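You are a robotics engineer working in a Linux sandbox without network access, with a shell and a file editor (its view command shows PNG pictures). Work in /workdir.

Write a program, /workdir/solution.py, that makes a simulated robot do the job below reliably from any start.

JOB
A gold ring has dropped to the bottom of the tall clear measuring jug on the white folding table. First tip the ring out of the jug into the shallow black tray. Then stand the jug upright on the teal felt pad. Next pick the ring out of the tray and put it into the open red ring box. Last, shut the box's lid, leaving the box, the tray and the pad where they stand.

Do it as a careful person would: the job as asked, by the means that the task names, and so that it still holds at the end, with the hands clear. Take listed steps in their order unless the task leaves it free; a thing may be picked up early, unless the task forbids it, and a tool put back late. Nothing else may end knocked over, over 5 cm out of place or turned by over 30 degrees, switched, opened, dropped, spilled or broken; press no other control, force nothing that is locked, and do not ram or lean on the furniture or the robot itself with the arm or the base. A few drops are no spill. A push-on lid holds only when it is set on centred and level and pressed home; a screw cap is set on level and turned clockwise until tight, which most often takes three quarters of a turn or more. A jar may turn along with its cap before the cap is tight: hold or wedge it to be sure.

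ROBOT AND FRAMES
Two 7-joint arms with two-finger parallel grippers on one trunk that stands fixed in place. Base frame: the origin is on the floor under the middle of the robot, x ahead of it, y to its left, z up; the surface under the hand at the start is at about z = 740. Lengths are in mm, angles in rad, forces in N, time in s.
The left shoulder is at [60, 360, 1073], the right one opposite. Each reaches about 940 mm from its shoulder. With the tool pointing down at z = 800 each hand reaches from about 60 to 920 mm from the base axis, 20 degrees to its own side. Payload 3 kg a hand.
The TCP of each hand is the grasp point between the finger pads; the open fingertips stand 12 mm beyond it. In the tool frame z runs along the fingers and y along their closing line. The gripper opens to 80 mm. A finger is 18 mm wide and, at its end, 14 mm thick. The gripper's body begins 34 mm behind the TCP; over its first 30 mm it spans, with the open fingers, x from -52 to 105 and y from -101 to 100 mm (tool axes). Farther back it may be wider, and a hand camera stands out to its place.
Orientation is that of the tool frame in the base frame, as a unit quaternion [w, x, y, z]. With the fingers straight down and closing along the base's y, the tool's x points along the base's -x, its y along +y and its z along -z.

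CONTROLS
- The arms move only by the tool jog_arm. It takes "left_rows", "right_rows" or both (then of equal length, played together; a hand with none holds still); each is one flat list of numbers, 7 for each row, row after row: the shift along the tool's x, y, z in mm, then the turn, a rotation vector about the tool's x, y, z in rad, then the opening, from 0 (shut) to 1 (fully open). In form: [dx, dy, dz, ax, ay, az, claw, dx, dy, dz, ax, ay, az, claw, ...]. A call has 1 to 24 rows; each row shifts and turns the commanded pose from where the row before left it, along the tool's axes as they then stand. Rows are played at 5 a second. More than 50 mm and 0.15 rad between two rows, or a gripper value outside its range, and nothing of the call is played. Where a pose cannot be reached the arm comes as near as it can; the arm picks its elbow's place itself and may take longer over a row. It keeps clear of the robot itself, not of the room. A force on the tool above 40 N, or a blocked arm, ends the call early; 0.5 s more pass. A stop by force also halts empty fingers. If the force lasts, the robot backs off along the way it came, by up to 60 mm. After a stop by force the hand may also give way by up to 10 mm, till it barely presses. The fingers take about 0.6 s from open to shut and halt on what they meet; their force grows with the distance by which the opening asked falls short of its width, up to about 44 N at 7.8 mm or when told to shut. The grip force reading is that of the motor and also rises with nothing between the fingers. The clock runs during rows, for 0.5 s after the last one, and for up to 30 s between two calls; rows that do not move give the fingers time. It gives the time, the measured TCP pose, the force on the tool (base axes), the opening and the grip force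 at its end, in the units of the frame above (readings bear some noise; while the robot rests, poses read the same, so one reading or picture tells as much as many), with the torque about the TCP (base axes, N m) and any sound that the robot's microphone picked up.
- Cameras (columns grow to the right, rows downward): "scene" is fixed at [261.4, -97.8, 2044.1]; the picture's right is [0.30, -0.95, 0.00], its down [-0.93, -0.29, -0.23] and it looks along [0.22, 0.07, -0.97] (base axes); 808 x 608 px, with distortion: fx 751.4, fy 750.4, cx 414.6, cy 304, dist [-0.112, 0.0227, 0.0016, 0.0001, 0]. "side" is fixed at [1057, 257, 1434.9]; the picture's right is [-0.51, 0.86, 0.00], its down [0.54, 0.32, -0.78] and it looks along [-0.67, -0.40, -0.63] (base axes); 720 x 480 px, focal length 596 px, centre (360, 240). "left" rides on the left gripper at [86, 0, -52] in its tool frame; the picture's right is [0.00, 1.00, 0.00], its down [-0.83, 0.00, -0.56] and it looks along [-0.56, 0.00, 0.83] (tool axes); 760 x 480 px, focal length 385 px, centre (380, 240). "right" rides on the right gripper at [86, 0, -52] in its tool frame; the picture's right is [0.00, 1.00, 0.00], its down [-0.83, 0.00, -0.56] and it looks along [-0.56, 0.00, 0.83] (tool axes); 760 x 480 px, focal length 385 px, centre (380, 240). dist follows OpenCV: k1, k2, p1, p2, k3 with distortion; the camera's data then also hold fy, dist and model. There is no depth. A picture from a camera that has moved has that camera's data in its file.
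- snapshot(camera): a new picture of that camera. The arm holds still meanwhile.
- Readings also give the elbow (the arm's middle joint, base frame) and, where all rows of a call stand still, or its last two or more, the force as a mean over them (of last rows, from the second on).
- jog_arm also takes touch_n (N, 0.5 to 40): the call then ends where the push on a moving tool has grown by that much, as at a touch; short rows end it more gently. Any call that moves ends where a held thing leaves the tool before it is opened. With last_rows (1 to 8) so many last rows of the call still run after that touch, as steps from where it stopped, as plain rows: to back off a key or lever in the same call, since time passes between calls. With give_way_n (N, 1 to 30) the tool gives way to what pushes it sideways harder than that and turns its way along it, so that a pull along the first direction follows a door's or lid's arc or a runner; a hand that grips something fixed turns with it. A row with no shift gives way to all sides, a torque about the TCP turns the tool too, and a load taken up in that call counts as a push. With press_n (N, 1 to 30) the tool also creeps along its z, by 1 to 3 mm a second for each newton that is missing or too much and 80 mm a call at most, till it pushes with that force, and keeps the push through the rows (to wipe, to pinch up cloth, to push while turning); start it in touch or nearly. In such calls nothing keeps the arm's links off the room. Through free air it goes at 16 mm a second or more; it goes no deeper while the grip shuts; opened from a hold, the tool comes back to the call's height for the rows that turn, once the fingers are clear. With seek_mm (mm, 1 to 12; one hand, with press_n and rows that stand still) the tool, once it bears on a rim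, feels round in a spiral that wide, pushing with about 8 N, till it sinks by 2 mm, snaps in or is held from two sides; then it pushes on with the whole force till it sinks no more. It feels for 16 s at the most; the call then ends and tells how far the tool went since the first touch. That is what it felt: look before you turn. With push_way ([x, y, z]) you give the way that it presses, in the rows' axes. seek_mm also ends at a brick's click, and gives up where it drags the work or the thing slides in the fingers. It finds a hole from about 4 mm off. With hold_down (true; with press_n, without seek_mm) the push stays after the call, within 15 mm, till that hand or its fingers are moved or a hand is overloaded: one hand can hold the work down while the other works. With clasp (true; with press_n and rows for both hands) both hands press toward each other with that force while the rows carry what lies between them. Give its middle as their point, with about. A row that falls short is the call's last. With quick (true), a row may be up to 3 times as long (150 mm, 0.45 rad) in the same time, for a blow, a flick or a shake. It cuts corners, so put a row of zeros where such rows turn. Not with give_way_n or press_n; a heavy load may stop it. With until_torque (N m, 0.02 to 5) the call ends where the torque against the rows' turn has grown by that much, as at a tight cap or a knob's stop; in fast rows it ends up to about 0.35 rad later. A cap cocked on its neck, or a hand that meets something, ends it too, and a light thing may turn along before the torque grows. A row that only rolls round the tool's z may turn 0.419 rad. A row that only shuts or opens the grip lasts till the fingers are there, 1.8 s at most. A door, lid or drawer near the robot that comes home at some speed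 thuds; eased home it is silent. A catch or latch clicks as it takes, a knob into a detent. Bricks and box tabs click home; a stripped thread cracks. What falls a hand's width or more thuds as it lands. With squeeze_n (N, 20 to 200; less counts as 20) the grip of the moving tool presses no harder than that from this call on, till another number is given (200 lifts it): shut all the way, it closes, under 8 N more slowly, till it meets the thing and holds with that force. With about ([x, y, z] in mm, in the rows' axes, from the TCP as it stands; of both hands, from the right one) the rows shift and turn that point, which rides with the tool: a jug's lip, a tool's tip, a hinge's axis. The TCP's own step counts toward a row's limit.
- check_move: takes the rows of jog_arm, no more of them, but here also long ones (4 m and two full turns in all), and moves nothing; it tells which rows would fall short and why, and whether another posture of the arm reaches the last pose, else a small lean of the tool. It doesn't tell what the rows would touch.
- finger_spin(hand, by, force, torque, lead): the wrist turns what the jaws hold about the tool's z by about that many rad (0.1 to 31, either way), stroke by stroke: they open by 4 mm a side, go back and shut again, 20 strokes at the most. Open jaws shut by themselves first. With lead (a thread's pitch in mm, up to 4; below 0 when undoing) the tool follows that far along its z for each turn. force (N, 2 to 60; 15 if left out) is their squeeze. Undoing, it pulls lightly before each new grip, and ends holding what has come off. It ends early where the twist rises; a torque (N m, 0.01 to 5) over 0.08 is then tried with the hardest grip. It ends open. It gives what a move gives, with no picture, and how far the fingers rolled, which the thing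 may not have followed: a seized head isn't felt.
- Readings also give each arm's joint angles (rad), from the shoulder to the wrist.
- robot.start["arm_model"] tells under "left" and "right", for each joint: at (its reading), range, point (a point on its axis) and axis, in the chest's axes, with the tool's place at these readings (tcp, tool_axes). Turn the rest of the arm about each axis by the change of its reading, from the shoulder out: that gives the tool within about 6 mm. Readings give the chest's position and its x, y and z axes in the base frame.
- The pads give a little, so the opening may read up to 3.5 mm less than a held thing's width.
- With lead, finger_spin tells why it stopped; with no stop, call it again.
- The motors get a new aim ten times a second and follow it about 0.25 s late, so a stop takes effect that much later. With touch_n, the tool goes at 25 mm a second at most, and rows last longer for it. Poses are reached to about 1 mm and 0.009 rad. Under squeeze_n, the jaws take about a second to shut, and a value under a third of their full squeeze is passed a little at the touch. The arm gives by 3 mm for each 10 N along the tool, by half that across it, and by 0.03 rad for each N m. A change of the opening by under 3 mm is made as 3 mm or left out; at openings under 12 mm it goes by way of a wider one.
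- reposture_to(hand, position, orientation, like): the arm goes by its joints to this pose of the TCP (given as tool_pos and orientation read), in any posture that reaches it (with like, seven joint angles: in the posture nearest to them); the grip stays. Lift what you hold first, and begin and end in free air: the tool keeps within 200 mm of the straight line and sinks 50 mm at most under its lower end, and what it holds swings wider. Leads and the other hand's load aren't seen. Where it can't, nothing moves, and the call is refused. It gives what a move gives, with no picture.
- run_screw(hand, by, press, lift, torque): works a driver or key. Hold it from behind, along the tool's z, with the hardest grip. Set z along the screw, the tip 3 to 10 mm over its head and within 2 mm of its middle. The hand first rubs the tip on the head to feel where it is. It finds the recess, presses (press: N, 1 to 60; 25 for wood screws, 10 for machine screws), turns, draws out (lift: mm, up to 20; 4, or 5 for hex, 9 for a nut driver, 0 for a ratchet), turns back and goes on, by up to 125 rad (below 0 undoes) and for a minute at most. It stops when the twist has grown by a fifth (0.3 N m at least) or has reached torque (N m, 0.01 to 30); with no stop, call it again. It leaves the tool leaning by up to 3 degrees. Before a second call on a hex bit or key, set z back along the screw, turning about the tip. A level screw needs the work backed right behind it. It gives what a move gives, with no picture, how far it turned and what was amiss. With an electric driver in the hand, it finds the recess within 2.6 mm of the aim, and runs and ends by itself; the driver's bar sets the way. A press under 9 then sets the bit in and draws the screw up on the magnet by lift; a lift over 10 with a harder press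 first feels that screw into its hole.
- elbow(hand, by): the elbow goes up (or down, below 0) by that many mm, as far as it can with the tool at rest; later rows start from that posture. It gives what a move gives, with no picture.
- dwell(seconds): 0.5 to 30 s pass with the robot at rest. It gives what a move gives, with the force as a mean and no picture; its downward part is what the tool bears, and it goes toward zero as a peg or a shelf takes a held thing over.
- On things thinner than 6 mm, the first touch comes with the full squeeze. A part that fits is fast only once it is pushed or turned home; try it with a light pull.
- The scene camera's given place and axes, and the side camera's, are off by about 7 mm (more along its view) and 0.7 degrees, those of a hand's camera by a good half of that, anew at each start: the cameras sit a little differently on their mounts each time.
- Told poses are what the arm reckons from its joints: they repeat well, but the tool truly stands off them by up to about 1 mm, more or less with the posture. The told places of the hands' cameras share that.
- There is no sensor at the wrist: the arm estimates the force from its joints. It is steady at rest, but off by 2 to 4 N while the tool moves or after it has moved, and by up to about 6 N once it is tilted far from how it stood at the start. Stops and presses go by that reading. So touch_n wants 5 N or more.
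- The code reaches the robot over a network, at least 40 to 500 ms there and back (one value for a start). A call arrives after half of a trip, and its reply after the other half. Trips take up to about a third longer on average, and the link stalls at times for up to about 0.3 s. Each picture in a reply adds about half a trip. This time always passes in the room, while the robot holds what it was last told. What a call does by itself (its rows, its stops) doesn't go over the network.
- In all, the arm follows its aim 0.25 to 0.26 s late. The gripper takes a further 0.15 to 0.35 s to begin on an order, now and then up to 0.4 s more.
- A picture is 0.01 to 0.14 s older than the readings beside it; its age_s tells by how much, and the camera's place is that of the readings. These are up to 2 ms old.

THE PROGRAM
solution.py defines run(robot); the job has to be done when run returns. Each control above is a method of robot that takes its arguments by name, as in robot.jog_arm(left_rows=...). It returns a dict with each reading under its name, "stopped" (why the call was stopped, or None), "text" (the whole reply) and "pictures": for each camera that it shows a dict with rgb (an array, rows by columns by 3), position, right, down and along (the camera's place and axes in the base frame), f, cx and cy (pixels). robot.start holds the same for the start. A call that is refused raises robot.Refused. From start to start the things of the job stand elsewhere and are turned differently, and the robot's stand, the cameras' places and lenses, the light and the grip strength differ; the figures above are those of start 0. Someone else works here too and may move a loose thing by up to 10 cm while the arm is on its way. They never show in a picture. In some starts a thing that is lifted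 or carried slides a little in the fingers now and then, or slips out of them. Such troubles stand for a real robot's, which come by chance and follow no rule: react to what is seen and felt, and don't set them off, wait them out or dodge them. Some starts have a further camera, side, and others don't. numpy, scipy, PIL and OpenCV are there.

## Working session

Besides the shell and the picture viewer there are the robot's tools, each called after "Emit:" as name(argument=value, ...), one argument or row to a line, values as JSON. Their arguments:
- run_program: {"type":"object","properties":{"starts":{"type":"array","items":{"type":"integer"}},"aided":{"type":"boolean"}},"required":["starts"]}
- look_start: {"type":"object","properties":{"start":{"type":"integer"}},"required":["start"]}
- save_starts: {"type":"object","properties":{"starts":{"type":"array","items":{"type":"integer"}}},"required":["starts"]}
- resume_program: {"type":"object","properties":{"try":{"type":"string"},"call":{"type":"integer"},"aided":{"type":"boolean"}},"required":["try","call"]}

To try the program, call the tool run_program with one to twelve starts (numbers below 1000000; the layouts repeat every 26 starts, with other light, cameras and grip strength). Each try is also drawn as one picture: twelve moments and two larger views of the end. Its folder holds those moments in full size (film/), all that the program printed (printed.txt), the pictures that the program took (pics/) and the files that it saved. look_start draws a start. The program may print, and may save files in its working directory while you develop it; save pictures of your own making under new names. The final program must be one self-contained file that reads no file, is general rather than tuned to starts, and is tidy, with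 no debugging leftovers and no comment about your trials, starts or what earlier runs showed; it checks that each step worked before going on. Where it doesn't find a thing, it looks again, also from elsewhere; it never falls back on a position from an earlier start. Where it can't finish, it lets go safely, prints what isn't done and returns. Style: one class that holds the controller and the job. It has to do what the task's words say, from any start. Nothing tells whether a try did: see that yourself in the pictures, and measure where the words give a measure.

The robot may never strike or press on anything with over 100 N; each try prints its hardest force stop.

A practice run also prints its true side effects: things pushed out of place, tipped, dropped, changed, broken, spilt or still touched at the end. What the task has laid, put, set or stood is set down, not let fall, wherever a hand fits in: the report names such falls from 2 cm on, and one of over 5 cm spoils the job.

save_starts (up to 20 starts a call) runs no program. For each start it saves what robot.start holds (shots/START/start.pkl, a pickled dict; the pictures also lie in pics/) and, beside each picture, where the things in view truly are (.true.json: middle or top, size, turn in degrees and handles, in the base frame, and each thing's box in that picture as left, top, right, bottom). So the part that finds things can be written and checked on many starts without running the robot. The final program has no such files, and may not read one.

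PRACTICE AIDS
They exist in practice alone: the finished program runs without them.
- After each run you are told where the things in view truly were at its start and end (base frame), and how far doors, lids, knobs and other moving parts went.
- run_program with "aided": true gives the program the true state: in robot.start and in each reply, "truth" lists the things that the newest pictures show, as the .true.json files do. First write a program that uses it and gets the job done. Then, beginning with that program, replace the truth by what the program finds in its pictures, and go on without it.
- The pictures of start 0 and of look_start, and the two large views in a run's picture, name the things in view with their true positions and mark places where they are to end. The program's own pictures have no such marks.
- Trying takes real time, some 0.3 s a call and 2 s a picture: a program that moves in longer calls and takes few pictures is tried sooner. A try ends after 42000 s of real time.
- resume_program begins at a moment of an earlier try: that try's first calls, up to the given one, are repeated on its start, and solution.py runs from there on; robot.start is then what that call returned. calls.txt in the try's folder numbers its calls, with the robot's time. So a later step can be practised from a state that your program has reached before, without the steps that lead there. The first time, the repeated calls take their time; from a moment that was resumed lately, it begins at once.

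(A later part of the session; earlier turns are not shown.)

```bash
cd /workdir && cat mk.sh && wc -l src/*.py && cat src/f_job.py
```

```text
cd /workdir; cat src/*.py > job.py
  170 src/a_head.py
  197 src/b_vision.py
  108 src/c_vision2.py
  158 src/d_arm.py
   86 src/e_paths.py
  550 src/f_job.py
 1269 total


# --------------------------------------------------------------------------------------- job

PARKING = {"left": (380, 560, 1150), "right": (380, -560, 1150)}
SURVEY = {"left": [(390, 110, 1220, 3), (540, 130, 1220, 15), (470, 10, 1220, 18)],
          "right": [(390, -200, 1220, 3), (540, -230, 1220, 15), (480, -100, 1220, 18),
                    (550, -50, 1290, 34), (620, -130, 1240, 34), (560, -200, 1300, 34)]}
SEARCH_SPOTS = [(x, y) for x in (560, 760, 360) for y in (100, -150, -400)]
ARM_MARGIN = 45.0
THINGS = ("jug", "pad", "tray", "box")
GOOD_MATCH = {"jug": 0.5, "pad": 0.5, "tray": 0.6, "box": 0.55, "ring": 0.75}


Stuck = RuntimeError


class RingJob:
    """Drives the two arms through the job. Each step returns whether it saw that it worked."""

    def __init__(self, robot):
        self.robot = robot
        self.state = dict(robot.start)
        turn = Rotation.from_matrix(np.transpose(self.state["chest axes"])).as_rotvec()
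        chest = frame(self.state["chest position"], turn)
        self.arms = {hand: make_arm(self.state["arm_model"][hand], chest) for hand in HANDS}
        self.asked = {hand: FULL_OPENING for hand in HANDS}
        self.mounts = {hand: calibrate(self.state["pictures"][hand], self.width(hand)) for hand in HANDS}
        self.places = {}
        self.lid = LID_OPEN
        self.clutter = np.empty((0, 3))
        self.busy = None
        self.hold = None
        self.ring = None
        self.preload = 2.0

    # ------------------------------------------------------------------------- readings, moves

    def call(self, control, **arguments):
        reply = getattr(self.robot, control)(**arguments)
        self.state.update(reply)
        return reply

    def tool(self, hand):
        w, x, y, z = self.state[hand + "_orientation"]
        return frame(self.state[hand + "_tool_pos"], Rotation.from_quat([x, y, z, w]).as_rotvec())

    def joints(self, hand):
        return np.array(self.state[hand + "_joint angles"])

    def width(self, hand):
        return self.state[hand + "_grip_width"]

    def rows(self, hand, path, step, turn):
        rows, here = [], self.tool(hand)
        for goal in path:
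            distance, angle = apart(here, goal)
            count = max(math.ceil(distance / step), math.ceil(angle / turn), 1)
            start = here
            for index in range(1, count + 1):
                there = between(start[None], goal[None], index / count)[0]
                change = np.linalg.inv(here) @ there
                rows.append([*change[:3, 3].tolist(), *Rotation.from_matrix(change[:3, :3]).as_rotvec().tolist(),
                             self.asked[hand] / FULL_OPENING])
                here = there
        return rows

    def move(self, hand, path, step=30.0, turn=0.12, **options):
        """Take the tool along straight lines through the poses; tell whether it got to the last."""
        rows = self.rows(hand, path, step, turn)
        for first in range(0, len(rows), 24):
            if self.call("jog_arm", **{hand + "_rows": sum(rows[first:first + 24], [])}, **options)["stopped"]:
                return False
        return apart(self.tool(hand), path[-1])[0] < 6

    def creep(self, hand, goal, force=9.0, step=4.0):
        """Move slowly till the goal or a touch; tell whether the goal was reached."""
        for _ in range(3):
            before = self.tool(hand)
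            if self.move(hand, [goal], step, turn=0.03, touch_n=force):
                return True
            if apart(before, self.tool(hand))[0] < 4:
                break
        return False

    def grip(self, hand, opening):
        self.asked[hand] = float(opening)
        self.call("jog_arm", **{hand + "_rows": [0.0] * 6 + [self.asked[hand] / FULL_OPENING]})
        return self.width(hand)

    def view(self, hand):
        self.call("dwell", seconds=0.5)
        picture = self.call("snapshot", camera=hand)["pictures"][hand]
        return make_view(picture, self.tool(hand), self.width(hand), self.mounts[hand])

    # -------------------------------------------------------------------------------- planning

    def gaps(self, hand, trail, opening, hold=None, ignore=(), parking=False):
        """For each posture, the least gap to the things, the clutter and the other arm as it will wait.
        The clutter is mapped larger than it is, so a slight overlap with it counts as a very small gap."""
        other = OTHER[hand]
        arm, joints = self.arms[other], self.joints(other)
        if other != self.busy and not parking:
            joints = postures(arm, frame(PARKING[other])[None] @ pointing_down(0))[0][0]
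        things = [whole_arm(arm, joints, self.hold if other == self.busy else None) + (0, 0, 0, ARM_MARGIN)]
        for part, kind in (("jug", "jug"), ("tray", "tray"), ("box", "box"), ("lid", "box")):
            if kind in self.places and part not in ignore and not (part == "jug" and self.hold is not None):
                things.append(thing_balls(part, self.places[kind], self.lid))
        known, mapped = (clearance(self.arms[hand], trail, obstacles, opening, hold)
                         for obstacles in (np.vstack(things), balls(filled(self.clutter), 8)))
        return np.minimum(known, np.maximum(mapped, (mapped + 14) / 4))

    def rank(self, hand, paths, costs, opening, hold=None, ignore=(), from_here=False):
        """The paths that the arm can follow clear of things, as plans, the best first."""
        arm, paths = self.arms[hand], np.array(paths)
        if from_here:
            start = np.tile(self.tool(hand), (len(paths), 1, 1, 1))
            trail, slack = follow(arm, np.tile(self.joints(hand), (len(paths), 1)), np.hstack([start, paths]))
            trail = trail[:, 1:]
        else:
            joints, first = postures(arm, paths[:, 0])
            trail, slack = follow(arm, joints, paths)
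            slack = np.minimum(slack, first)
        usable = np.flatnonzero(slack > 0.02)
        if not len(usable):
            return []
        gaps = self.gaps(hand, trail[usable].reshape(-1, 7), opening, hold, ignore)
        ease = np.minimum(60 * slack, 20) - 8 * np.maximum(np.abs(trail[..., 2]).max(1) - 0.8, 0) - costs
        plans = [SimpleNamespace(hand=hand, index=index, path=list(paths[index]), joints=trail[index, 0],
                                 opening=opening, gap=gap, score=min(gap, 35) + 2 * min(gap, 12) + ease[index])
                 for index, gap in zip(usable, gaps.reshape(len(usable), -1).min(1)) if gap > 0]
        return sorted(plans, key=lambda plan: -plan.score)

    def best(self, plans, purpose):
        if not plans:
            raise Stuck(f"there is no clear way to {purpose}")
        return max(plans, key=lambda plan: plan.score)

    def reachable(self, plans, purpose):
        """The best of some plans from the present pose that the robot itself finds in reach."""
        for plan in plans[:12]:
            rows = self.rows(plan.hand, plan.path, 400, 0.8)[:24]
            if "short" not in self.robot.check_move(**{plan.hand + "_rows": sum(rows, [])})["text"]:
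                return plan
        return self.best(plans, purpose)

    def travel(self, hand, goal, joints, parking=False):
        """Go up, across by the joints and down to the goal, no higher than is needed."""
        if not parking:
            self.park(OTHER[hand])
        arm, ends = self.arms[hand], np.array([self.tool(hand), goal])
        known = np.array([self.joints(hand), joints])
        inward = (arm.points[0] - ends[:, :3, 3]) * (1, 1, 0)
        inward /= np.linalg.norm(inward, axis=1, keepdims=True)
        ways = []
        levels = (0, 860, 920, 990, 1060, 1130) if self.places else (1120,)
        for level, slant in itertools.product(levels, (0, 0.5, 1)):
            rise = np.maximum(level - ends[:, 2, 3], 0)
            tops = ends.copy()
            tops[:, :3, 3] += rise[:, None] * (Z + slant * inward)
            high, slack = inverse(arm, tops, known, 12)
            trail = np.vstack([np.linspace(known[0], high[0], 6)[1:], np.linspace(high[0], high[1], 24),
                               np.linspace(high[1], known[1], 6)[:-1]])
            gap = self.gaps(hand, trail, self.width(hand), parking=parking).min()
            ways.append((min(gap, 30) - 0.01 * rise.sum() * (1 + slant) - 100 * (slack.min() < 0), tops, high))
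        _, tops, high = max(ways, key=lambda way: way[0])
        if apart(tops[0], ends[0])[0] > 3:
            self.move(hand, [tops[0]])
        self.reposture(hand, tops[1], high[1], 2)
        if apart(self.tool(hand), goal)[0] > 5:
            self.move(hand, [goal])

    def reposture(self, hand, goal, joints, splits):
        x, y, z, w = Rotation.from_matrix(goal[:3, :3]).as_quat().tolist()
        try:
            self.call("reposture_to", hand=hand, position=goal[:3, 3].tolist(), orientation=[w, x, y, z],
                      like=joints.tolist())
        except self.robot.Refused:
            if not splits:
                raise
            halfway = (self.joints(hand) + joints) / 2
            self.reposture(hand, forward(self.arms[hand], halfway[None])[0][0], halfway, splits - 1)
            self.reposture(hand, goal, joints, splits - 1)

    def park(self, hand):
        """Take a hand out of the way, unless it is at work."""
        goal = frame(PARKING[hand]) @ pointing_down(0)
        if hand != self.busy and apart(self.tool(hand), goal)[0] > 20:
            self.travel(hand, goal, postures(self.arms[hand], goal[None])[0][0], parking=True)

    # --------------------------------------------------------------------------------- looking

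    def look(self, target, distance, earlier=()):
        """A view down at the target by a free hand, from somewhere other than the earlier views."""
        options = list(itertools.product((0, 130) if self.busy else (0,), range(0, 360, 30), leans(14, 28, 40)))
        poses = np.array([aimed(target, distance + extra, yaw * DEG, lean) for extra, yaw, lean in options])
        cameras = poses @ CAMERA
        costs = np.array([60 * np.linalg.norm(lean) + 0.15 * extra for extra, _, lean in options])
        for view in earlier:
            shift, angle = apart(cameras, view.pose)
            costs += 0.4 * np.maximum(120 - shift, 0) + 10 * np.maximum(1 - angle, 0)
        if self.busy:
            around = target + np.vstack([circle(radius, 0)[::4] for radius in (30, 80)])
            blockers = whole_arm(self.arms[self.busy], self.joints(self.busy), self.hold)
            costs += 150 * hidden_share(cameras[:, :3, 3], around, blockers)
        plans = [plan for hand in HANDS if hand != self.busy
                 for plan in self.rank(hand, poses[:, None], costs, self.width(hand))]
        plans.sort(key=lambda plan: 2 * np.abs(plan.joints - self.joints(plan.hand)).sum() - plan.score)
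        for plan in plans[:20:4]:
            try:
                self.travel(plan.hand, plan.path[0], plan.joints)
            except self.robot.Refused:
                continue
            return self.view(plan.hand)
        return None

    def note(self, kind, score, place):
        """Keep a thing's place if the match is good, or fair and where the thing was seen before."""
        again = kind in self.places and np.linalg.norm((place - self.places[kind]) * (1, 1, 60)) < 7
        if score < GOOD_MATCH[kind] * (0.7 if again else 1):
            return False
        self.places[kind] = place
        self.clutter = without(self.clutter, kind, place)
        return True

    def find(self, kind, earlier=()):
        """Look for a thing where it was last seen, then from other sides and all over the table."""
        height, distance = {"jug": (90, 340), "box": (40, 300)}.get(kind, (0, 380))
        spots = ([self.places[kind][:2]] * 3 if kind in self.places else []) + SEARCH_SPOTS
        views, followed = list(earlier), False
        while spots:
            view = self.look(np.r_[spots.pop(0), TABLE + height], distance + 70 * bool(views), views[-2:])
            if view:
                views.append(view)
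                score, place = find_thing(view, kind, self.lid)
                if self.note(kind, score, place):
                    return view
                followed = not followed and score > 0.6 * GOOD_MATCH[kind]
                if followed:
                    spots.insert(0, place[:2])
        raise Stuck(f"the {kind} can't be found")

    def stayed(self, kind, tolerance):
        """Whether the other hand's camera finds the thing where the busy hand is heading."""
        before = self.places[kind]
        self.find(kind)
        self.park(OTHER[self.busy])
        turned = math.sin(self.places[kind][2] - before[2])
        return np.linalg.norm((self.places[kind] - before)[:2]) < tolerance and abs(turned) < 0.15

    def box_stayed(self, hand):
        """Whether the hand's own camera shows the box close to its place, which is then refined."""
        return self.note("box", *refine(self.view(hand), "box", [self.places["box"]], self.lid, 0.45))

    def survey(self):
        views = []
        for hand, stations in SURVEY.items():
            for *position, tilt in stations:
                pose = aimed(np.array(position, float), 0, 0, -tilt * DEG * Y)
                self.travel(hand, pose, postures(self.arms[hand], pose[None])[0][0])
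                views.append(self.view(hand))
        for kind in THINGS:
            self.note(kind, *max((find_thing(view, kind, self.lid) for view in views[:7]), key=lambda match: match[0]))
        self.clutter = find_clutter(views, self.places)
        for kind in THINGS:
            if kind not in self.places:
                self.find(kind)
        return True

    # ------------------------------------------------------------------------------------- jug

    def holding_jug(self):
        """Whether the jug is still between the fingers; if it has left them, the hand backs off."""
        if self.hold is not None and self.width(self.busy) < HANDLE_WIDTH - 8:
            self.release(self.busy, 66)
        return self.hold is not None

    def release(self, hand, opening):
        self.grip(hand, opening)
        self.busy = self.hold = None
        self.move(hand, [backed(self.tool(hand), 70)], step=18)

    def pours(self, start, hold):
        """Paths of the tool that take the jug from a pose to the tray and back to a safe tilt."""
        tray = self.places["tray"]
        paths, costs = [], []
        for yaw, lift in itertools.product(np.arange(0, 360, 15) * DEG, (45, 125)):
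            pour = pour_path(tray, yaw, lift)
            paths.append([raised(start, max(TABLE + lift - start[2, 3], 0)), *pour, pour[1], pour[0]] @ hold)
            costs.append(12 * math.sin(yaw - tray[2]) ** 2 + 0.1 * lift + 5 * apart(start, pour[0])[1])
        return np.array(paths), np.array(costs)

    def set_downs(self, start, hold):
        """Paths of the tool that take the jug from a pose to its stand on the pad, and leave it."""
        pad = self.places["pad"]
        paths, costs = [], []
        for yaw, lift in itertools.product(np.arange(0, 360, 15) * DEG, (45, 125)):
            stand = on_table((pad[0], pad[1], yaw), PAD_TOP)
            paths.append([raised(start @ hold, max(TABLE + lift - start[2, 3], 0)), raised(stand @ hold, lift),
                          stand @ hold, backed(stand @ hold, 70)])
            costs.append(0.1 * lift + 5 * apart(start, stand)[1])
        return np.array(paths), np.array(costs)

    def take_jug(self, errands):
        """Take the jug by its handle, with a hand and a hold that suit the errand."""
        jug = on_table(self.places["jug"])
        plans = []
        for hand, side, lean in itertools.product(HANDS, (0, math.pi), (45, 30, 58)):
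            hold = frame(JUG_HOLD) @ pointing_down(side, -lean * DEG * Y)
            paths, costs = errands(jug, hold)
            approach = np.tile([backed(jug @ hold, 70), jug @ hold], (len(paths), 1, 1, 1))
            for plan in self.rank(hand, np.hstack([approach, paths]), costs + 0.4 * abs(lean - 45),
                                  HANDLE_WIDTH, hold, ignore=["jug"])[:1]:
                plan.hold = hold
                plans.append(plan)
        plan = self.best(plans, "take the jug")
        self.grip(plan.hand, 66)
        self.travel(plan.hand, plan.path[0], plan.joints)
        self.busy = plan.hand
        if not self.stayed("jug", 12):
            self.busy = None
            return False
        if self.creep(plan.hand, on_table(self.places["jug"]) @ plan.hold):
            if abs(self.grip(plan.hand, 0) - HANDLE_WIDTH) < 4:
                self.hold = plan.hold
                return True
        self.release(plan.hand, 66)
        self.find("jug")
        return False

    def carry(self, errands, purpose):
        """The best path of the tool for the held jug, from where it is now."""
        paths, costs = errands(self.tool(self.busy) @ np.linalg.inv(self.hold), self.hold)
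        plans = self.rank(self.busy, paths, costs, HANDLE_WIDTH, self.hold, from_here=True)
        return self.reachable(plans, purpose).path

    def empty_jug(self):
        if not self.holding_jug() and not self.take_jug(self.pours):
            return False
        hand, path = self.busy, self.carry(self.pours, "tip the jug over the tray")
        if not (self.move(hand, path[:2], step=22, turn=0.08) and self.holding_jug() and self.stayed("tray", 10)):
            return False
        if self.move(hand, path[2:4], step=14, turn=0.08):
            self.move(hand, path[4:7], step=5, turn=0.03, touch_n=14)
        self.move(hand, path[7:], step=22, turn=0.1)
        found = self.ring_in("tray")
        self.park(OTHER[hand])
        return found

    def stand_jug(self):
        if not self.holding_jug() and not self.take_jug(self.set_downs):
            return False
        hand, path = self.busy, self.carry(self.set_downs, "bring the jug to the pad")
        if not (self.move(hand, path[:2], step=22, turn=0.08) and self.holding_jug() and self.stayed("pad", 6)):
            return False
        self.move(hand, [raised(path[2], 20)], step=15)
        self.creep(hand, raised(path[2], -8), force=5)
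        stand = path[2] @ np.linalg.inv(self.hold)
        self.places["jug"] = np.r_[stand[:2, 3], math.atan2(stand[1, 0], stand[0, 0])]
        self.release(hand, 60)
        self.note("pad", *find_thing(self.find("jug"), "pad"))
        return np.linalg.norm((self.places["jug"] - self.places["pad"])[:2]) < 15

    # ------------------------------------------------------------------------------------ ring

    def rings(self, view, spot, reach, floor):
        """The rings in a view, less the box's gold clasp and a ring that is still in the held jug."""
        decoys = [balls(apply(on_table(self.places["box"]) @ lid_frame(self.lid), [3 * Z - 64 * X]), 12)]
        if self.hold is not None:
            decoys.append(balls(apply(self.tool(self.busy) @ np.linalg.inv(self.hold), [30 * X + 15 * Z]), 35))
        return [ring for ring in find_rings(view, spot, reach, floor)
                if not hidden_share(view.pose[None, :3, 3], ring.middle[None], np.vstack(decoys))[0]]

    def ring_in(self, kind):
        """Whether one of three looks shows the ring in the tray, or in the box; it is then noted."""
        half, floor = (TRAY_HALF, TRAY_FLOOR) if kind == "tray" else ((BOX_HALF - 6,) * 2, BOX_FLOOR)
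        views = []
        for _ in range(3):
            views.append(self.find(kind, views))
            for ring in self.rings(views[-1], self.places[kind], 1.3 * half[0] + 15, floor):
                if (np.abs(unapply(on_table(self.places[kind]), ring.middle)[:2]) < half).all():
                    self.ring = ring
                    return True
        return False

    def picks(self, hand):
        """Plans to pinch the ring where it lies, clear of the tray's walls."""
        ring, tray = self.ring, on_table(self.places["tray"])
        local = unapply(tray, ring.middle)[:2]
        spot = ring.middle - tray[:3, :2] @ (np.sign(local) * np.clip(np.abs(local) - TRAY_HALF + 19, 0, 2))
        plans = []
        for opening in (42, 32):
            paths, costs = [], []
            for yaw, lean in itertools.product(range(0, 360, 10), (0, -15, 15, -28, 28)):
                tool = pointing_down(self.places["tray"][2] + yaw * DEG) @ spin(lean * DEG * Y)
                pinch = tips_at(tool, opening, spot, ring.floor + 2.5, 0.45)
                paths.append([raised(pinch, 55), raised(pinch, 15), pinch])
                costs.append(abs(lean) + 2 * (42 - opening) + 200 * (tool[:3, 1] @ ring.axis) ** 2)
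            plans += self.rank(hand, paths, costs, opening)
        return sorted(plans, key=lambda plan: -plan.score)

    def deposits(self, hand, width):
        """Plans to bring the pinched ring to the box's mouth, clear of the lid."""
        box = self.places["box"]
        paths, costs = [], []
        for yaw, lean, height in itertools.product(range(0, 360, 15), leans(10, 20, 30, 40), (1, 10)):
            tool = spin(box[2] * Z) @ pointing_down(yaw * DEG, lean)
            mouth = tips_at(tool, width, apply(on_table(box), -3 * X), BOX_RIM + height)
            paths.append([frame(-20 * heading(box[2])) @ backed(mouth, 70), backed(mouth, 25), mouth])
            costs.append(3 * (apply(mouth, TIP * Z)[2] - TABLE - BOX_RIM) + 10 * np.linalg.norm(lean))
        return self.rank(hand, paths, costs, width + 5, ignore=["box"])

    def topple_ring(self):
        """Tip the ring from its edge onto its face with the shut fingers, away from the tray's walls."""
        ring, paths, costs = self.ring, [], []
        middle = on_table(self.places["tray"])[:3, 3]
        for way, yaw, lean, height in itertools.product((ring.axis, -ring.axis), (0, math.pi), leans(20), (14, 21)):
            tool = pointing_down(math.atan2(way[1], way[0]) + yaw, lean)
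            start, end = (tips_at(tool, 0, ring.middle + shift * way, ring.floor + height) for shift in (-22, 5))
            paths.append([raised(start, 50), start, end, raised(end, 50)])
            costs.append(height + 60 * np.linalg.norm(lean) + 0.5 * np.linalg.norm(end[:2, 3] - middle[:2]))
        plan = self.best([plan for hand in HANDS for plan in self.rank(hand, paths, costs, 0)], "lay the ring flat")
        self.grip(plan.hand, 0)
        self.travel(plan.hand, plan.path[0], plan.joints)
        shift = self.ring_shift(plan.hand)
        if shift is not None:
            above, start, end, away = shift @ plan.path
            if self.move(plan.hand, [raised(start, 15)], step=12) and self.creep(plan.hand, start, force=7):
                self.move(plan.hand, [end], step=4)
            self.move(plan.hand, [away], step=12)

    def ring_shift(self, hand):
        """The small shift from the ring's noted place to where the hand over it sees it, if it does."""
        for ring in self.rings(self.view(hand), self.ring.middle, 30, self.ring.floor):
            if np.linalg.norm(ring.middle - self.ring.middle) < 9 and ring.flat == self.ring.flat:
                return frame(ring.middle - self.ring.middle)
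        return None

    def take_ring(self):
        """Pinch the ring with a hand that also reaches the box."""
        if not self.ring_in("tray"):
            return False
        if not self.ring.flat:
            self.topple_ring()
            if not self.ring_in("tray"):
                return False
        plans = []
        for hand in HANDS:
            for pick, deposit in zip(self.picks(hand)[:1], self.deposits(hand, 2 * RING_OUTER)):
                pick.score += deposit.score
                plans.append(pick)
        plan = self.best(plans, "pick up the ring")
        hand = plan.hand
        self.grip(hand, plan.opening)
        self.travel(hand, plan.path[0], plan.joints)
        shift = self.ring_shift(hand)
        if shift is None:
            return False
        above, close, pinch = shift @ plan.path
        self.move(hand, [raised(close, 10)], step=12)
        if self.creep(hand, pinch, force=7):
            self.grip(hand, 0)
        self.move(hand, [above], step=12)
        self.busy = hand
        return self.holding_ring()

    def holding_ring(self):
        if self.busy and not (self.asked[self.busy] == 0 and self.width(self.busy) > 3):
            self.busy = None
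        return self.busy is not None

    def box_ring(self):
        if not self.holding_ring() and not self.take_ring():
            return False
        hand, planned = self.busy, on_table(self.places["box"])
        plan = self.best(self.deposits(hand, self.width(hand)), "bring the ring to the box")
        self.travel(hand, plan.path[0], plan.joints)
        if not self.holding_ring():
            return False
        if not self.box_stayed(hand):
            self.find("box")
            return False
        above, close, mouth = on_table(self.places["box"]) @ np.linalg.inv(planned) @ plan.path
        self.move(hand, [close], step=12)
        self.creep(hand, mouth, force=7)
        if apart(self.tool(hand), mouth)[0] < 8:
            self.grip(hand, self.width(hand) + 5)
        self.move(hand, [close, above], step=12)
        return not self.holding_ring() and self.ring_in("box")

    # ------------------------------------------------------------------------------------- lid

    def shut_lid(self):
        box = on_table(self.places["box"])
        rolls, paths, costs = [], [], []
        for yaw, lean in itertools.product(range(0, 360, 15), leans(10, 20, 30)):
            tool = pointing_down(yaw * DEG, lean)
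            press = raised(tips_at(tool, 0, -8 * X, BOX_RIM + LID_THICK, 0.8), -TABLE)
            roll = lid_path(tool, self.lid, self.preload) if self.lid > 15 * DEG else [raised(press, 15)]
            if roll:
                rolls.append((roll, press))
                paths.append(box @ np.array([raised(roll[0], 40), roll[0], roll[len(roll) // 2], roll[-1], press]))
                costs.append(15 * math.cos(yaw * DEG) ** 2 + 30 * np.linalg.norm(lean) + 150 * max(tool[0, 2], 0) ** 2)
        plan = self.best([plan for hand in HANDS for plan in self.rank(hand, paths, costs, 0, ignore=["box", "lid"])],
                         "shut the lid")
        hand, (roll, press) = plan.hand, rolls[plan.index]
        self.grip(hand, 0)
        self.travel(hand, plan.path[0], plan.joints)
        if not self.box_stayed(hand):
            self.find("box")
            return False
        box = on_table(self.places["box"])
        self.move(hand, [box @ raised(roll[0], 10)], step=10)
        self.move(hand, [box @ pose for pose in roll], step=6)
        self.preload = min(self.preload + 1.5, 5.0)
        self.move(hand, [box @ raised(roll[-1], 10), box @ raised(press, 14)], step=10)
        for force in (9, 22):
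            self.creep(hand, box @ raised(press, -12), force, step=1.5)
            home = abs(self.tool(hand)[2, 3] - (box @ press)[2, 3]) < 3.5
            if home:
                break
        self.move(hand, [box @ raised(press, 70)], step=20)
        self.grip(hand, FULL_OPENING)
        return self.lid_angle() == 0 and home

    def lid_angle(self):
        """Look at the box and note how far its lid stands open."""
        view = self.look(np.r_[self.places["box"][:2], TABLE + 40], 260)
        matches = [(*refine(view, "box", [self.places["box"]], angle * DEG), angle * DEG)
                   for angle in (0, 25, 45, 65, 85, 100)]
        score, place, self.lid = max(matches, key=lambda match: match[0])
        self.note("box", score, place)
        return self.lid

    def run(self):
        steps = [(self.survey, "find the things"),
                 (self.empty_jug, "tip the ring into the tray"),
                 (self.stand_jug, "stand the jug on the pad"),
                 (self.box_ring, "put the ring into the box"),
                 (self.shut_lid, "shut the lid")]
        for step, name in steps:
            if not any(step() for _ in range(3)):
                print("Not done:", name)
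                return
        for hand in HANDS:
            self.park(hand)


def run(robot):
    RingJob(robot).run()
```

```bash
cd /workdir && cat src/e_paths.py && cat src/d_arm.py
```

```text
# ------------------------------------------------------------------------------------- paths

def raised(pose, height):
    return frame(height * Z) @ pose


def backed(pose, distance):
    return pose @ frame(-distance * Z)


def leans(*angles):
    """No lean, and each of the angles toward eight sides, as rotation vectors."""
    return [np.zeros(3)] + [angle * DEG * heading(side * math.pi / 4) for angle in angles for side in range(8)]


def aimed(target, distance, yaw, lean):
    """A tool pose whose camera looks down and shows the target above the fingers."""
    camera = spin(lean) @ spin(yaw * Z) @ spin(math.pi * (X + Y) / math.sqrt(2))
    camera[:3, 3] = target - distance * camera[:3, :3] @ (0, -0.13, 1)
    return camera @ np.linalg.inv(CAMERA)


def tilted(spot, yaw, tilt, height):
    """The jug tilted with its lip over the spot and its lowest point this high over the table."""
    lip = height + max(JUG_HEIGHT * math.cos(tilt) - (JUG_LIP[0] - JUG_FOOT) * math.sin(tilt), 0)
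    return on_table((spot[0], spot[1], yaw), lip) @ spin(tilt * Y) @ frame(-JUG_LIP)


def pour_path(tray, yaw, lift):
    """The jug's poses from where its hand's camera sees the tray to the steepest tilt."""
    along = np.abs(heading(yaw - tray[2])[:2]) + 1e-6
    behind = np.clip(min(TRAY_HALF / along) - 45, 0, 30)
    spot = tray[:2] - behind * heading(yaw)[:2]
    stages = ((45, max(lift, 50)), (75, 42), (88, 28), (98, 16), (108, 11), (120, 11))
    return [tilted(spot, yaw, tilt * DEG, height) for tilt, height in stages]


def tips_at(tool, opening, spot, height, inward=0.0):
    """The tool, turned as given, with the middle of its fingertips over the spot and their lowest
    corner this high over the table. With inward, the point that far toward the lowest edge is."""
    pose = tool.copy()
    corners = tip_corners(tool, opening)
    lowest = corners[corners[:, 2] < corners[:, 2].min() + 0.5].mean(0)
    point = (1 - inward) * corners.mean(0) + inward * lowest
    pose[:3, 3] = spot[0] - point[0], spot[1] - point[1], TABLE + height - lowest[2]
    return pose


def tip_corners(tool, opening):
    side = opening / 2 + FINGER_THICK
    return grid([-FINGER_HALF, FINGER_HALF], [-side, side], [TIP]) @ tool[:3, :3].T


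def lid_path(tool, start, preload):
    """Poses of the shut fingers, in the box's frame, that roll the lid from start to nearly shut.

    A push from behind would slide the light box. So the fingertips bear down on the lid's top,
    which holds the box on the table, and move as far as the point that they touch. Tips that face
    backward would skid off the clasp: these set their lowest edge on the lid beside it.
    """
    across = np.arange(-28, 29, 1.0)
    skin = np.vstack([grid([-CLASP_TIP], across[np.abs(across) <= CLASP_HALF], np.linspace(*CLASP_SPAN, 5)),
                      grid([-LID_LENGTH], across, np.arange(0, LID_THICK, 1.0)),
                      grid(np.arange(-LID_LENGTH, -30, 1.0), across, [LID_THICK])])
    backward = max(math.asin(tool[0, 2]), 0)
    if backward > 12 * DEG and start > 75 * DEG:
        edge = apply(lid_frame(start), (-LID_LENGTH, math.copysign(23, tool[1, 2]), 6))
        pose = tips_at(tool, 0, edge, -TABLE, 1.0)
    else:
        summit = max(apply(lid_frame(start), skin), key=lambda point: point[2])
        pose = tips_at(tool, 0, (0, 0), -TABLE, 0.5)
        pose[0, 3] = summit[0] - tip_corners(tool, 0)[:, 0].min() - 6
    path = []
    for angle in np.arange(start, 11 * DEG, -4 * DEG):
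        points = apply(lid_frame(angle), skin)
        local = unapply(pose, points)
        rise = (local[:, 2] - TIP) / pose[2, 2]
        under = (np.abs(local[:, :2] - np.outer(rise, pose[2, :2])) <= (FINGER_HALF, FINGER_THICK)).all(1)
        if not under.any():
            return []
        touch = np.argmax(np.where(under, rise, -np.inf))
        path.append(raised(pose, rise[touch] - np.interp(angle + backward, (65 * DEG, 82 * DEG), (0, preload))))
        pose[0, 3] -= (points[touch, 2] - HINGE[2]) * 4 * DEG
    return path


# ------------------------------------------------------------------------ arms and clearance

def make_arm(model, chest):
    points = apply(chest, model["point"])
    axes = np.array(model["axis"]) @ chest[:3, :3].T
    axes /= np.linalg.norm(axes, axis=1, keepdims=True)
    twists = np.zeros((7, 4, 4))
    twists[:, :3, :3] = np.cross(np.eye(3), axes[:, None])
    twists[:, :3, 3] = np.cross(points, axes)
    tool = frame(model["tcp"], Rotation.from_matrix(np.transpose(model["tool_axes"])).as_rotvec())
    limits = np.array(model["range"], float)
    limits[3, 0] = max(limits[3, 0], 0.65)  # short of a straight elbow
    return SimpleNamespace(zero=np.array(model["at"]), limits=limits, points=points, axes=axes,
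                           twists=twists, tool=chest @ tool)


def forward(arm, joints):
    """For a stack of postures: the tool's poses, and each joint's point and axis."""
    motion = np.tile(np.eye(4), (len(joints), 1, 1))
    points, axes = [], []
    for index, twist in enumerate(arm.twists):
        points.append(motion[:, :3, :3] @ arm.points[index] + motion[:, :3, 3])
        axes.append(motion[:, :3, :3] @ arm.axes[index])
        angle = (joints[:, index] - arm.zero[index])[:, None, None]
        motion = motion @ (np.eye(4) + np.sin(angle) * twist + (1 - np.cos(angle)) * (twist @ twist))
    return motion @ arm.tool, np.stack(points, 1), np.stack(axes, 1)


def inverse(arm, goals, joints, rounds):
    """Postures for the goals, found from those given, and their slack: the angle left to the
    nearest joint limit, or -1 where the goal is out of reach."""
    low, high = arm.limits.T
    for _ in range(rounds):
        tools, points, axes = forward(arm, joints)
        turns = Rotation.from_matrix(goals[:, :3, :3] @ tools[:, :3, :3].transpose(0, 2, 1))
        miss = np.c_[(goals - tools)[:, :3, 3] / 300, turns.as_rotvec()][..., None]
        rates = np.dstack([np.cross(axes, tools[:, None, :3, 3] - points) / 300, axes])
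        jacobian = rates.transpose(0, 2, 1)
        ease = 0.1 * (np.maximum(low + 0.5 - joints, 0) - np.maximum(joints - high + 0.5, 0))
        ease[:, 2] -= 0.03 * joints[:, 2]
        pull = np.linalg.solve(jacobian @ rates + 1e-3 * np.eye(6), miss - jacobian @ ease[..., None])
        step = ease + (rates @ pull)[..., 0]
        joints = np.clip(joints + step / np.maximum(np.abs(step).max(1, keepdims=True) / 0.4, 1), low, high)
    distance, angle = apart(forward(arm, joints)[0], goals)
    slack = np.minimum(joints - low, high - joints).min(1)
    return joints, np.where((distance < 4) & (angle < 0.02), slack, -1.0)


def postures(arm, goals):
    """Elbow-up postures for the goals, and their slack."""
    joints = np.tile([0.0, 0.4, 0.0, 1.8, 0.0, 0.9, 0.0], (len(goals), 1))
    outward = goals[:, :3, 3] - 200 * goals[:, :3, 2] - arm.points[0]
    mirror = np.sign(arm.axes[0, 2])
    joints[:, 0] = mirror * np.arctan2(outward[:, 1], outward[:, 0])
    relative = forward(arm, joints)[0][:, :3, :3].transpose(0, 2, 1) @ goals[:, :3, :3]
    roll = np.arctan2(relative[:, 1, 0] - relative[:, 0, 1], relative[:, 0, 0] + relative[:, 1, 1])
    middle = arm.limits[6].mean()
    joints[:, 6] = (mirror * roll - middle + math.pi) % (2 * math.pi) - math.pi + middle
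    return inverse(arm, goals, joints, 25)


def follow(arm, joints, paths):
    """The postures along a stack of paths, each begun in its own posture, and the least slack."""
    trail, slack = [joints], np.full(len(paths), np.inf)
    for start, end in zip(paths.transpose(1, 0, 2, 3), paths.transpose(1, 0, 2, 3)[1:]):
        distance, angle = apart(start, end)
        steps = int(max(distance.max() / 60, angle.max() / 0.35)) + 1
        for step in range(1, steps + 1):
            joints, left = inverse(arm, between(start, end, step / steps), joints, 4)
            trail.append(joints)
            slack = np.minimum(slack, left)
    return np.stack(trail, 1), slack


def arm_balls(tools, points):
    """Balls (x, y, z, radius) that fill upper arm, forearm and wrist, for a stack of postures."""
    flange = tools[:, :3, 3] - 170 * tools[:, :3, 2]
    wrist = tools[:, :3, 3] - 260 * tools[:, :3, 2]
    forearm = [points[:, 3] + share * (points[:, 4] - points[:, 3]) for share in np.linspace(0, 1, 6)]
    upper = [points[:, 1] + share * (points[:, 3] - points[:, 1]) for share in (0.35, 0.7)]
    centres = np.stack(upper + forearm + [(points[:, 4] + wrist) / 2, wrist, flange], 1)
    return np.dstack([centres, np.full(centres.shape[:2], 65.0)])


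def balls(points, radius):
    return np.c_[points, np.full(len(points), radius)]


def thing_balls(kind, place, lid):
    """Small balls along the edges by which a thing could be struck."""
    if kind == "jug":
        lines = jug_lines() + [circle(radius, height) for radius, height in ((52, 45), (56, 85))]
        lines.append([(-96, 0, 92), (-96, 0, 25)])
        return balls(apply(on_table(place), np.vstack([strokes(line, 10, False)[0] for line in lines])), 5)
    if kind == "tray":
        lines = [rounded(np.subtract(TRAY_HALF, 1), 9, TRAY_RIM - 1)]
    elif kind == "box":
        lines = [rounded((BOX_HALF - 2, BOX_HALF - 2), 4, BOX_RIM - 2)]
    else:
        lines = [rounded((28, 28), 2, thick) - (LID_LENGTH - 30) * X for thick in (2, LID_THICK - 2)]
        lines.append(grid([2 - CLASP_TIP], [-6, 6], [4.5]))
        lines = [apply(lid_frame(lid), line) for line in lines]
    return balls(apply(on_table(place), np.vstack([strokes(line, 4)[0] for line in lines])), 2)


def block_gap(points, block):
    outside = np.abs(points - block.mean(0)) - (block[1] - block[0]) / 2
    return np.linalg.norm(np.maximum(outside, 0), axis=-1) + np.minimum(outside.max(-1), 0)


def jug_gap(points):
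    height = points[..., 2]
    radius = JUG_FOOT + (JUG_RIM - JUG_FOOT) * np.clip(height / JUG_HEIGHT, 0, 1)
    outside = np.stack([np.hypot(points[..., 0], points[..., 1]) - radius, -height, height - JUG_HEIGHT], -1)
    return np.linalg.norm(np.maximum(outside, 0), axis=-1) + np.minimum(outside.max(-1), 0)


def clearance(arm, trail, obstacles, opening, hold):
    """The least gap to the obstacles and the table for each posture. Gaps at the fingers and at
    a held jug count threefold, as these have to come close to things."""
    tools, points, _ = forward(arm, trail)
    corners = np.vstack([grid(*block.T) for block in HAND_BLOCKS])
    gaps = np.minimum((tools[:, 2, :3] @ corners.T).min(1) + tools[:, 2, 3] - TABLE - 25, 50)
    links = arm_balls(tools, points)
    for radius in np.unique(obstacles[:, 3]):
        tree = cKDTree(obstacles[obstacles[:, 3] == radius, :3])
        gaps = np.minimum(gaps, (tree.query(links[..., :3], distance_upper_bound=250)[0] - links[..., 3]).min(1) - radius)
    for first in range(0, len(tools), 200):
        some = tools[first:first + 200]
        local = (obstacles[:, :3] - some[:, None, :3, 3]) @ some[:, :3, :3]
        which, ball = np.nonzero((local ** 2).sum(-1) < (240 + obstacles[:, 3]) ** 2)
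        near, radius = local[which, ball], obstacles[ball, 3]
        found = [block_gap(near, block) - radius for block in HAND_BLOCKS]
        found += [3 * (block_gap(near, block) - radius) for block in finger_blocks(opening)]
        if hold is not None:
            found.append(3 * (jug_gap(apply(hold, near)) - radius))
        np.minimum.at(gaps, first + which, np.min(found, 0))
    return gaps


def whole_arm(arm, joints, hold):
    """Balls that fill an arm, its hand and the jug if it holds one."""
    tools, points, _ = forward(arm, joints[None])
    centres = grid([0, 55], [-60, 0, 60], [-50])
    if hold is not None:
        centres = np.vstack([centres, unapply(hold, grid([-40, 10], [0], [40, 90]))])
    column = np.linspace(points[0, 1], points[0, 1] - 280 * Z, 4)
    return np.vstack([arm_balls(tools, points)[0], balls(apply(tools[0], centres), 65), balls(column, 85)])


def hidden_share(eyes, targets, blockers):
    """For each eye, the share of the targets that lie behind one of the balls."""
    sights = (targets - eyes[:, None])[:, :, None]
    centres = (blockers[:, :3] - eyes[:, None])[:, None]
    along = np.clip((sights * centres).sum(-1) / (sights ** 2).sum(-1), 0, 1)
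    return (np.linalg.norm(centres - along[..., None] * sights, axis=-1) < blockers[:, 3]).any(2).mean(1)
```

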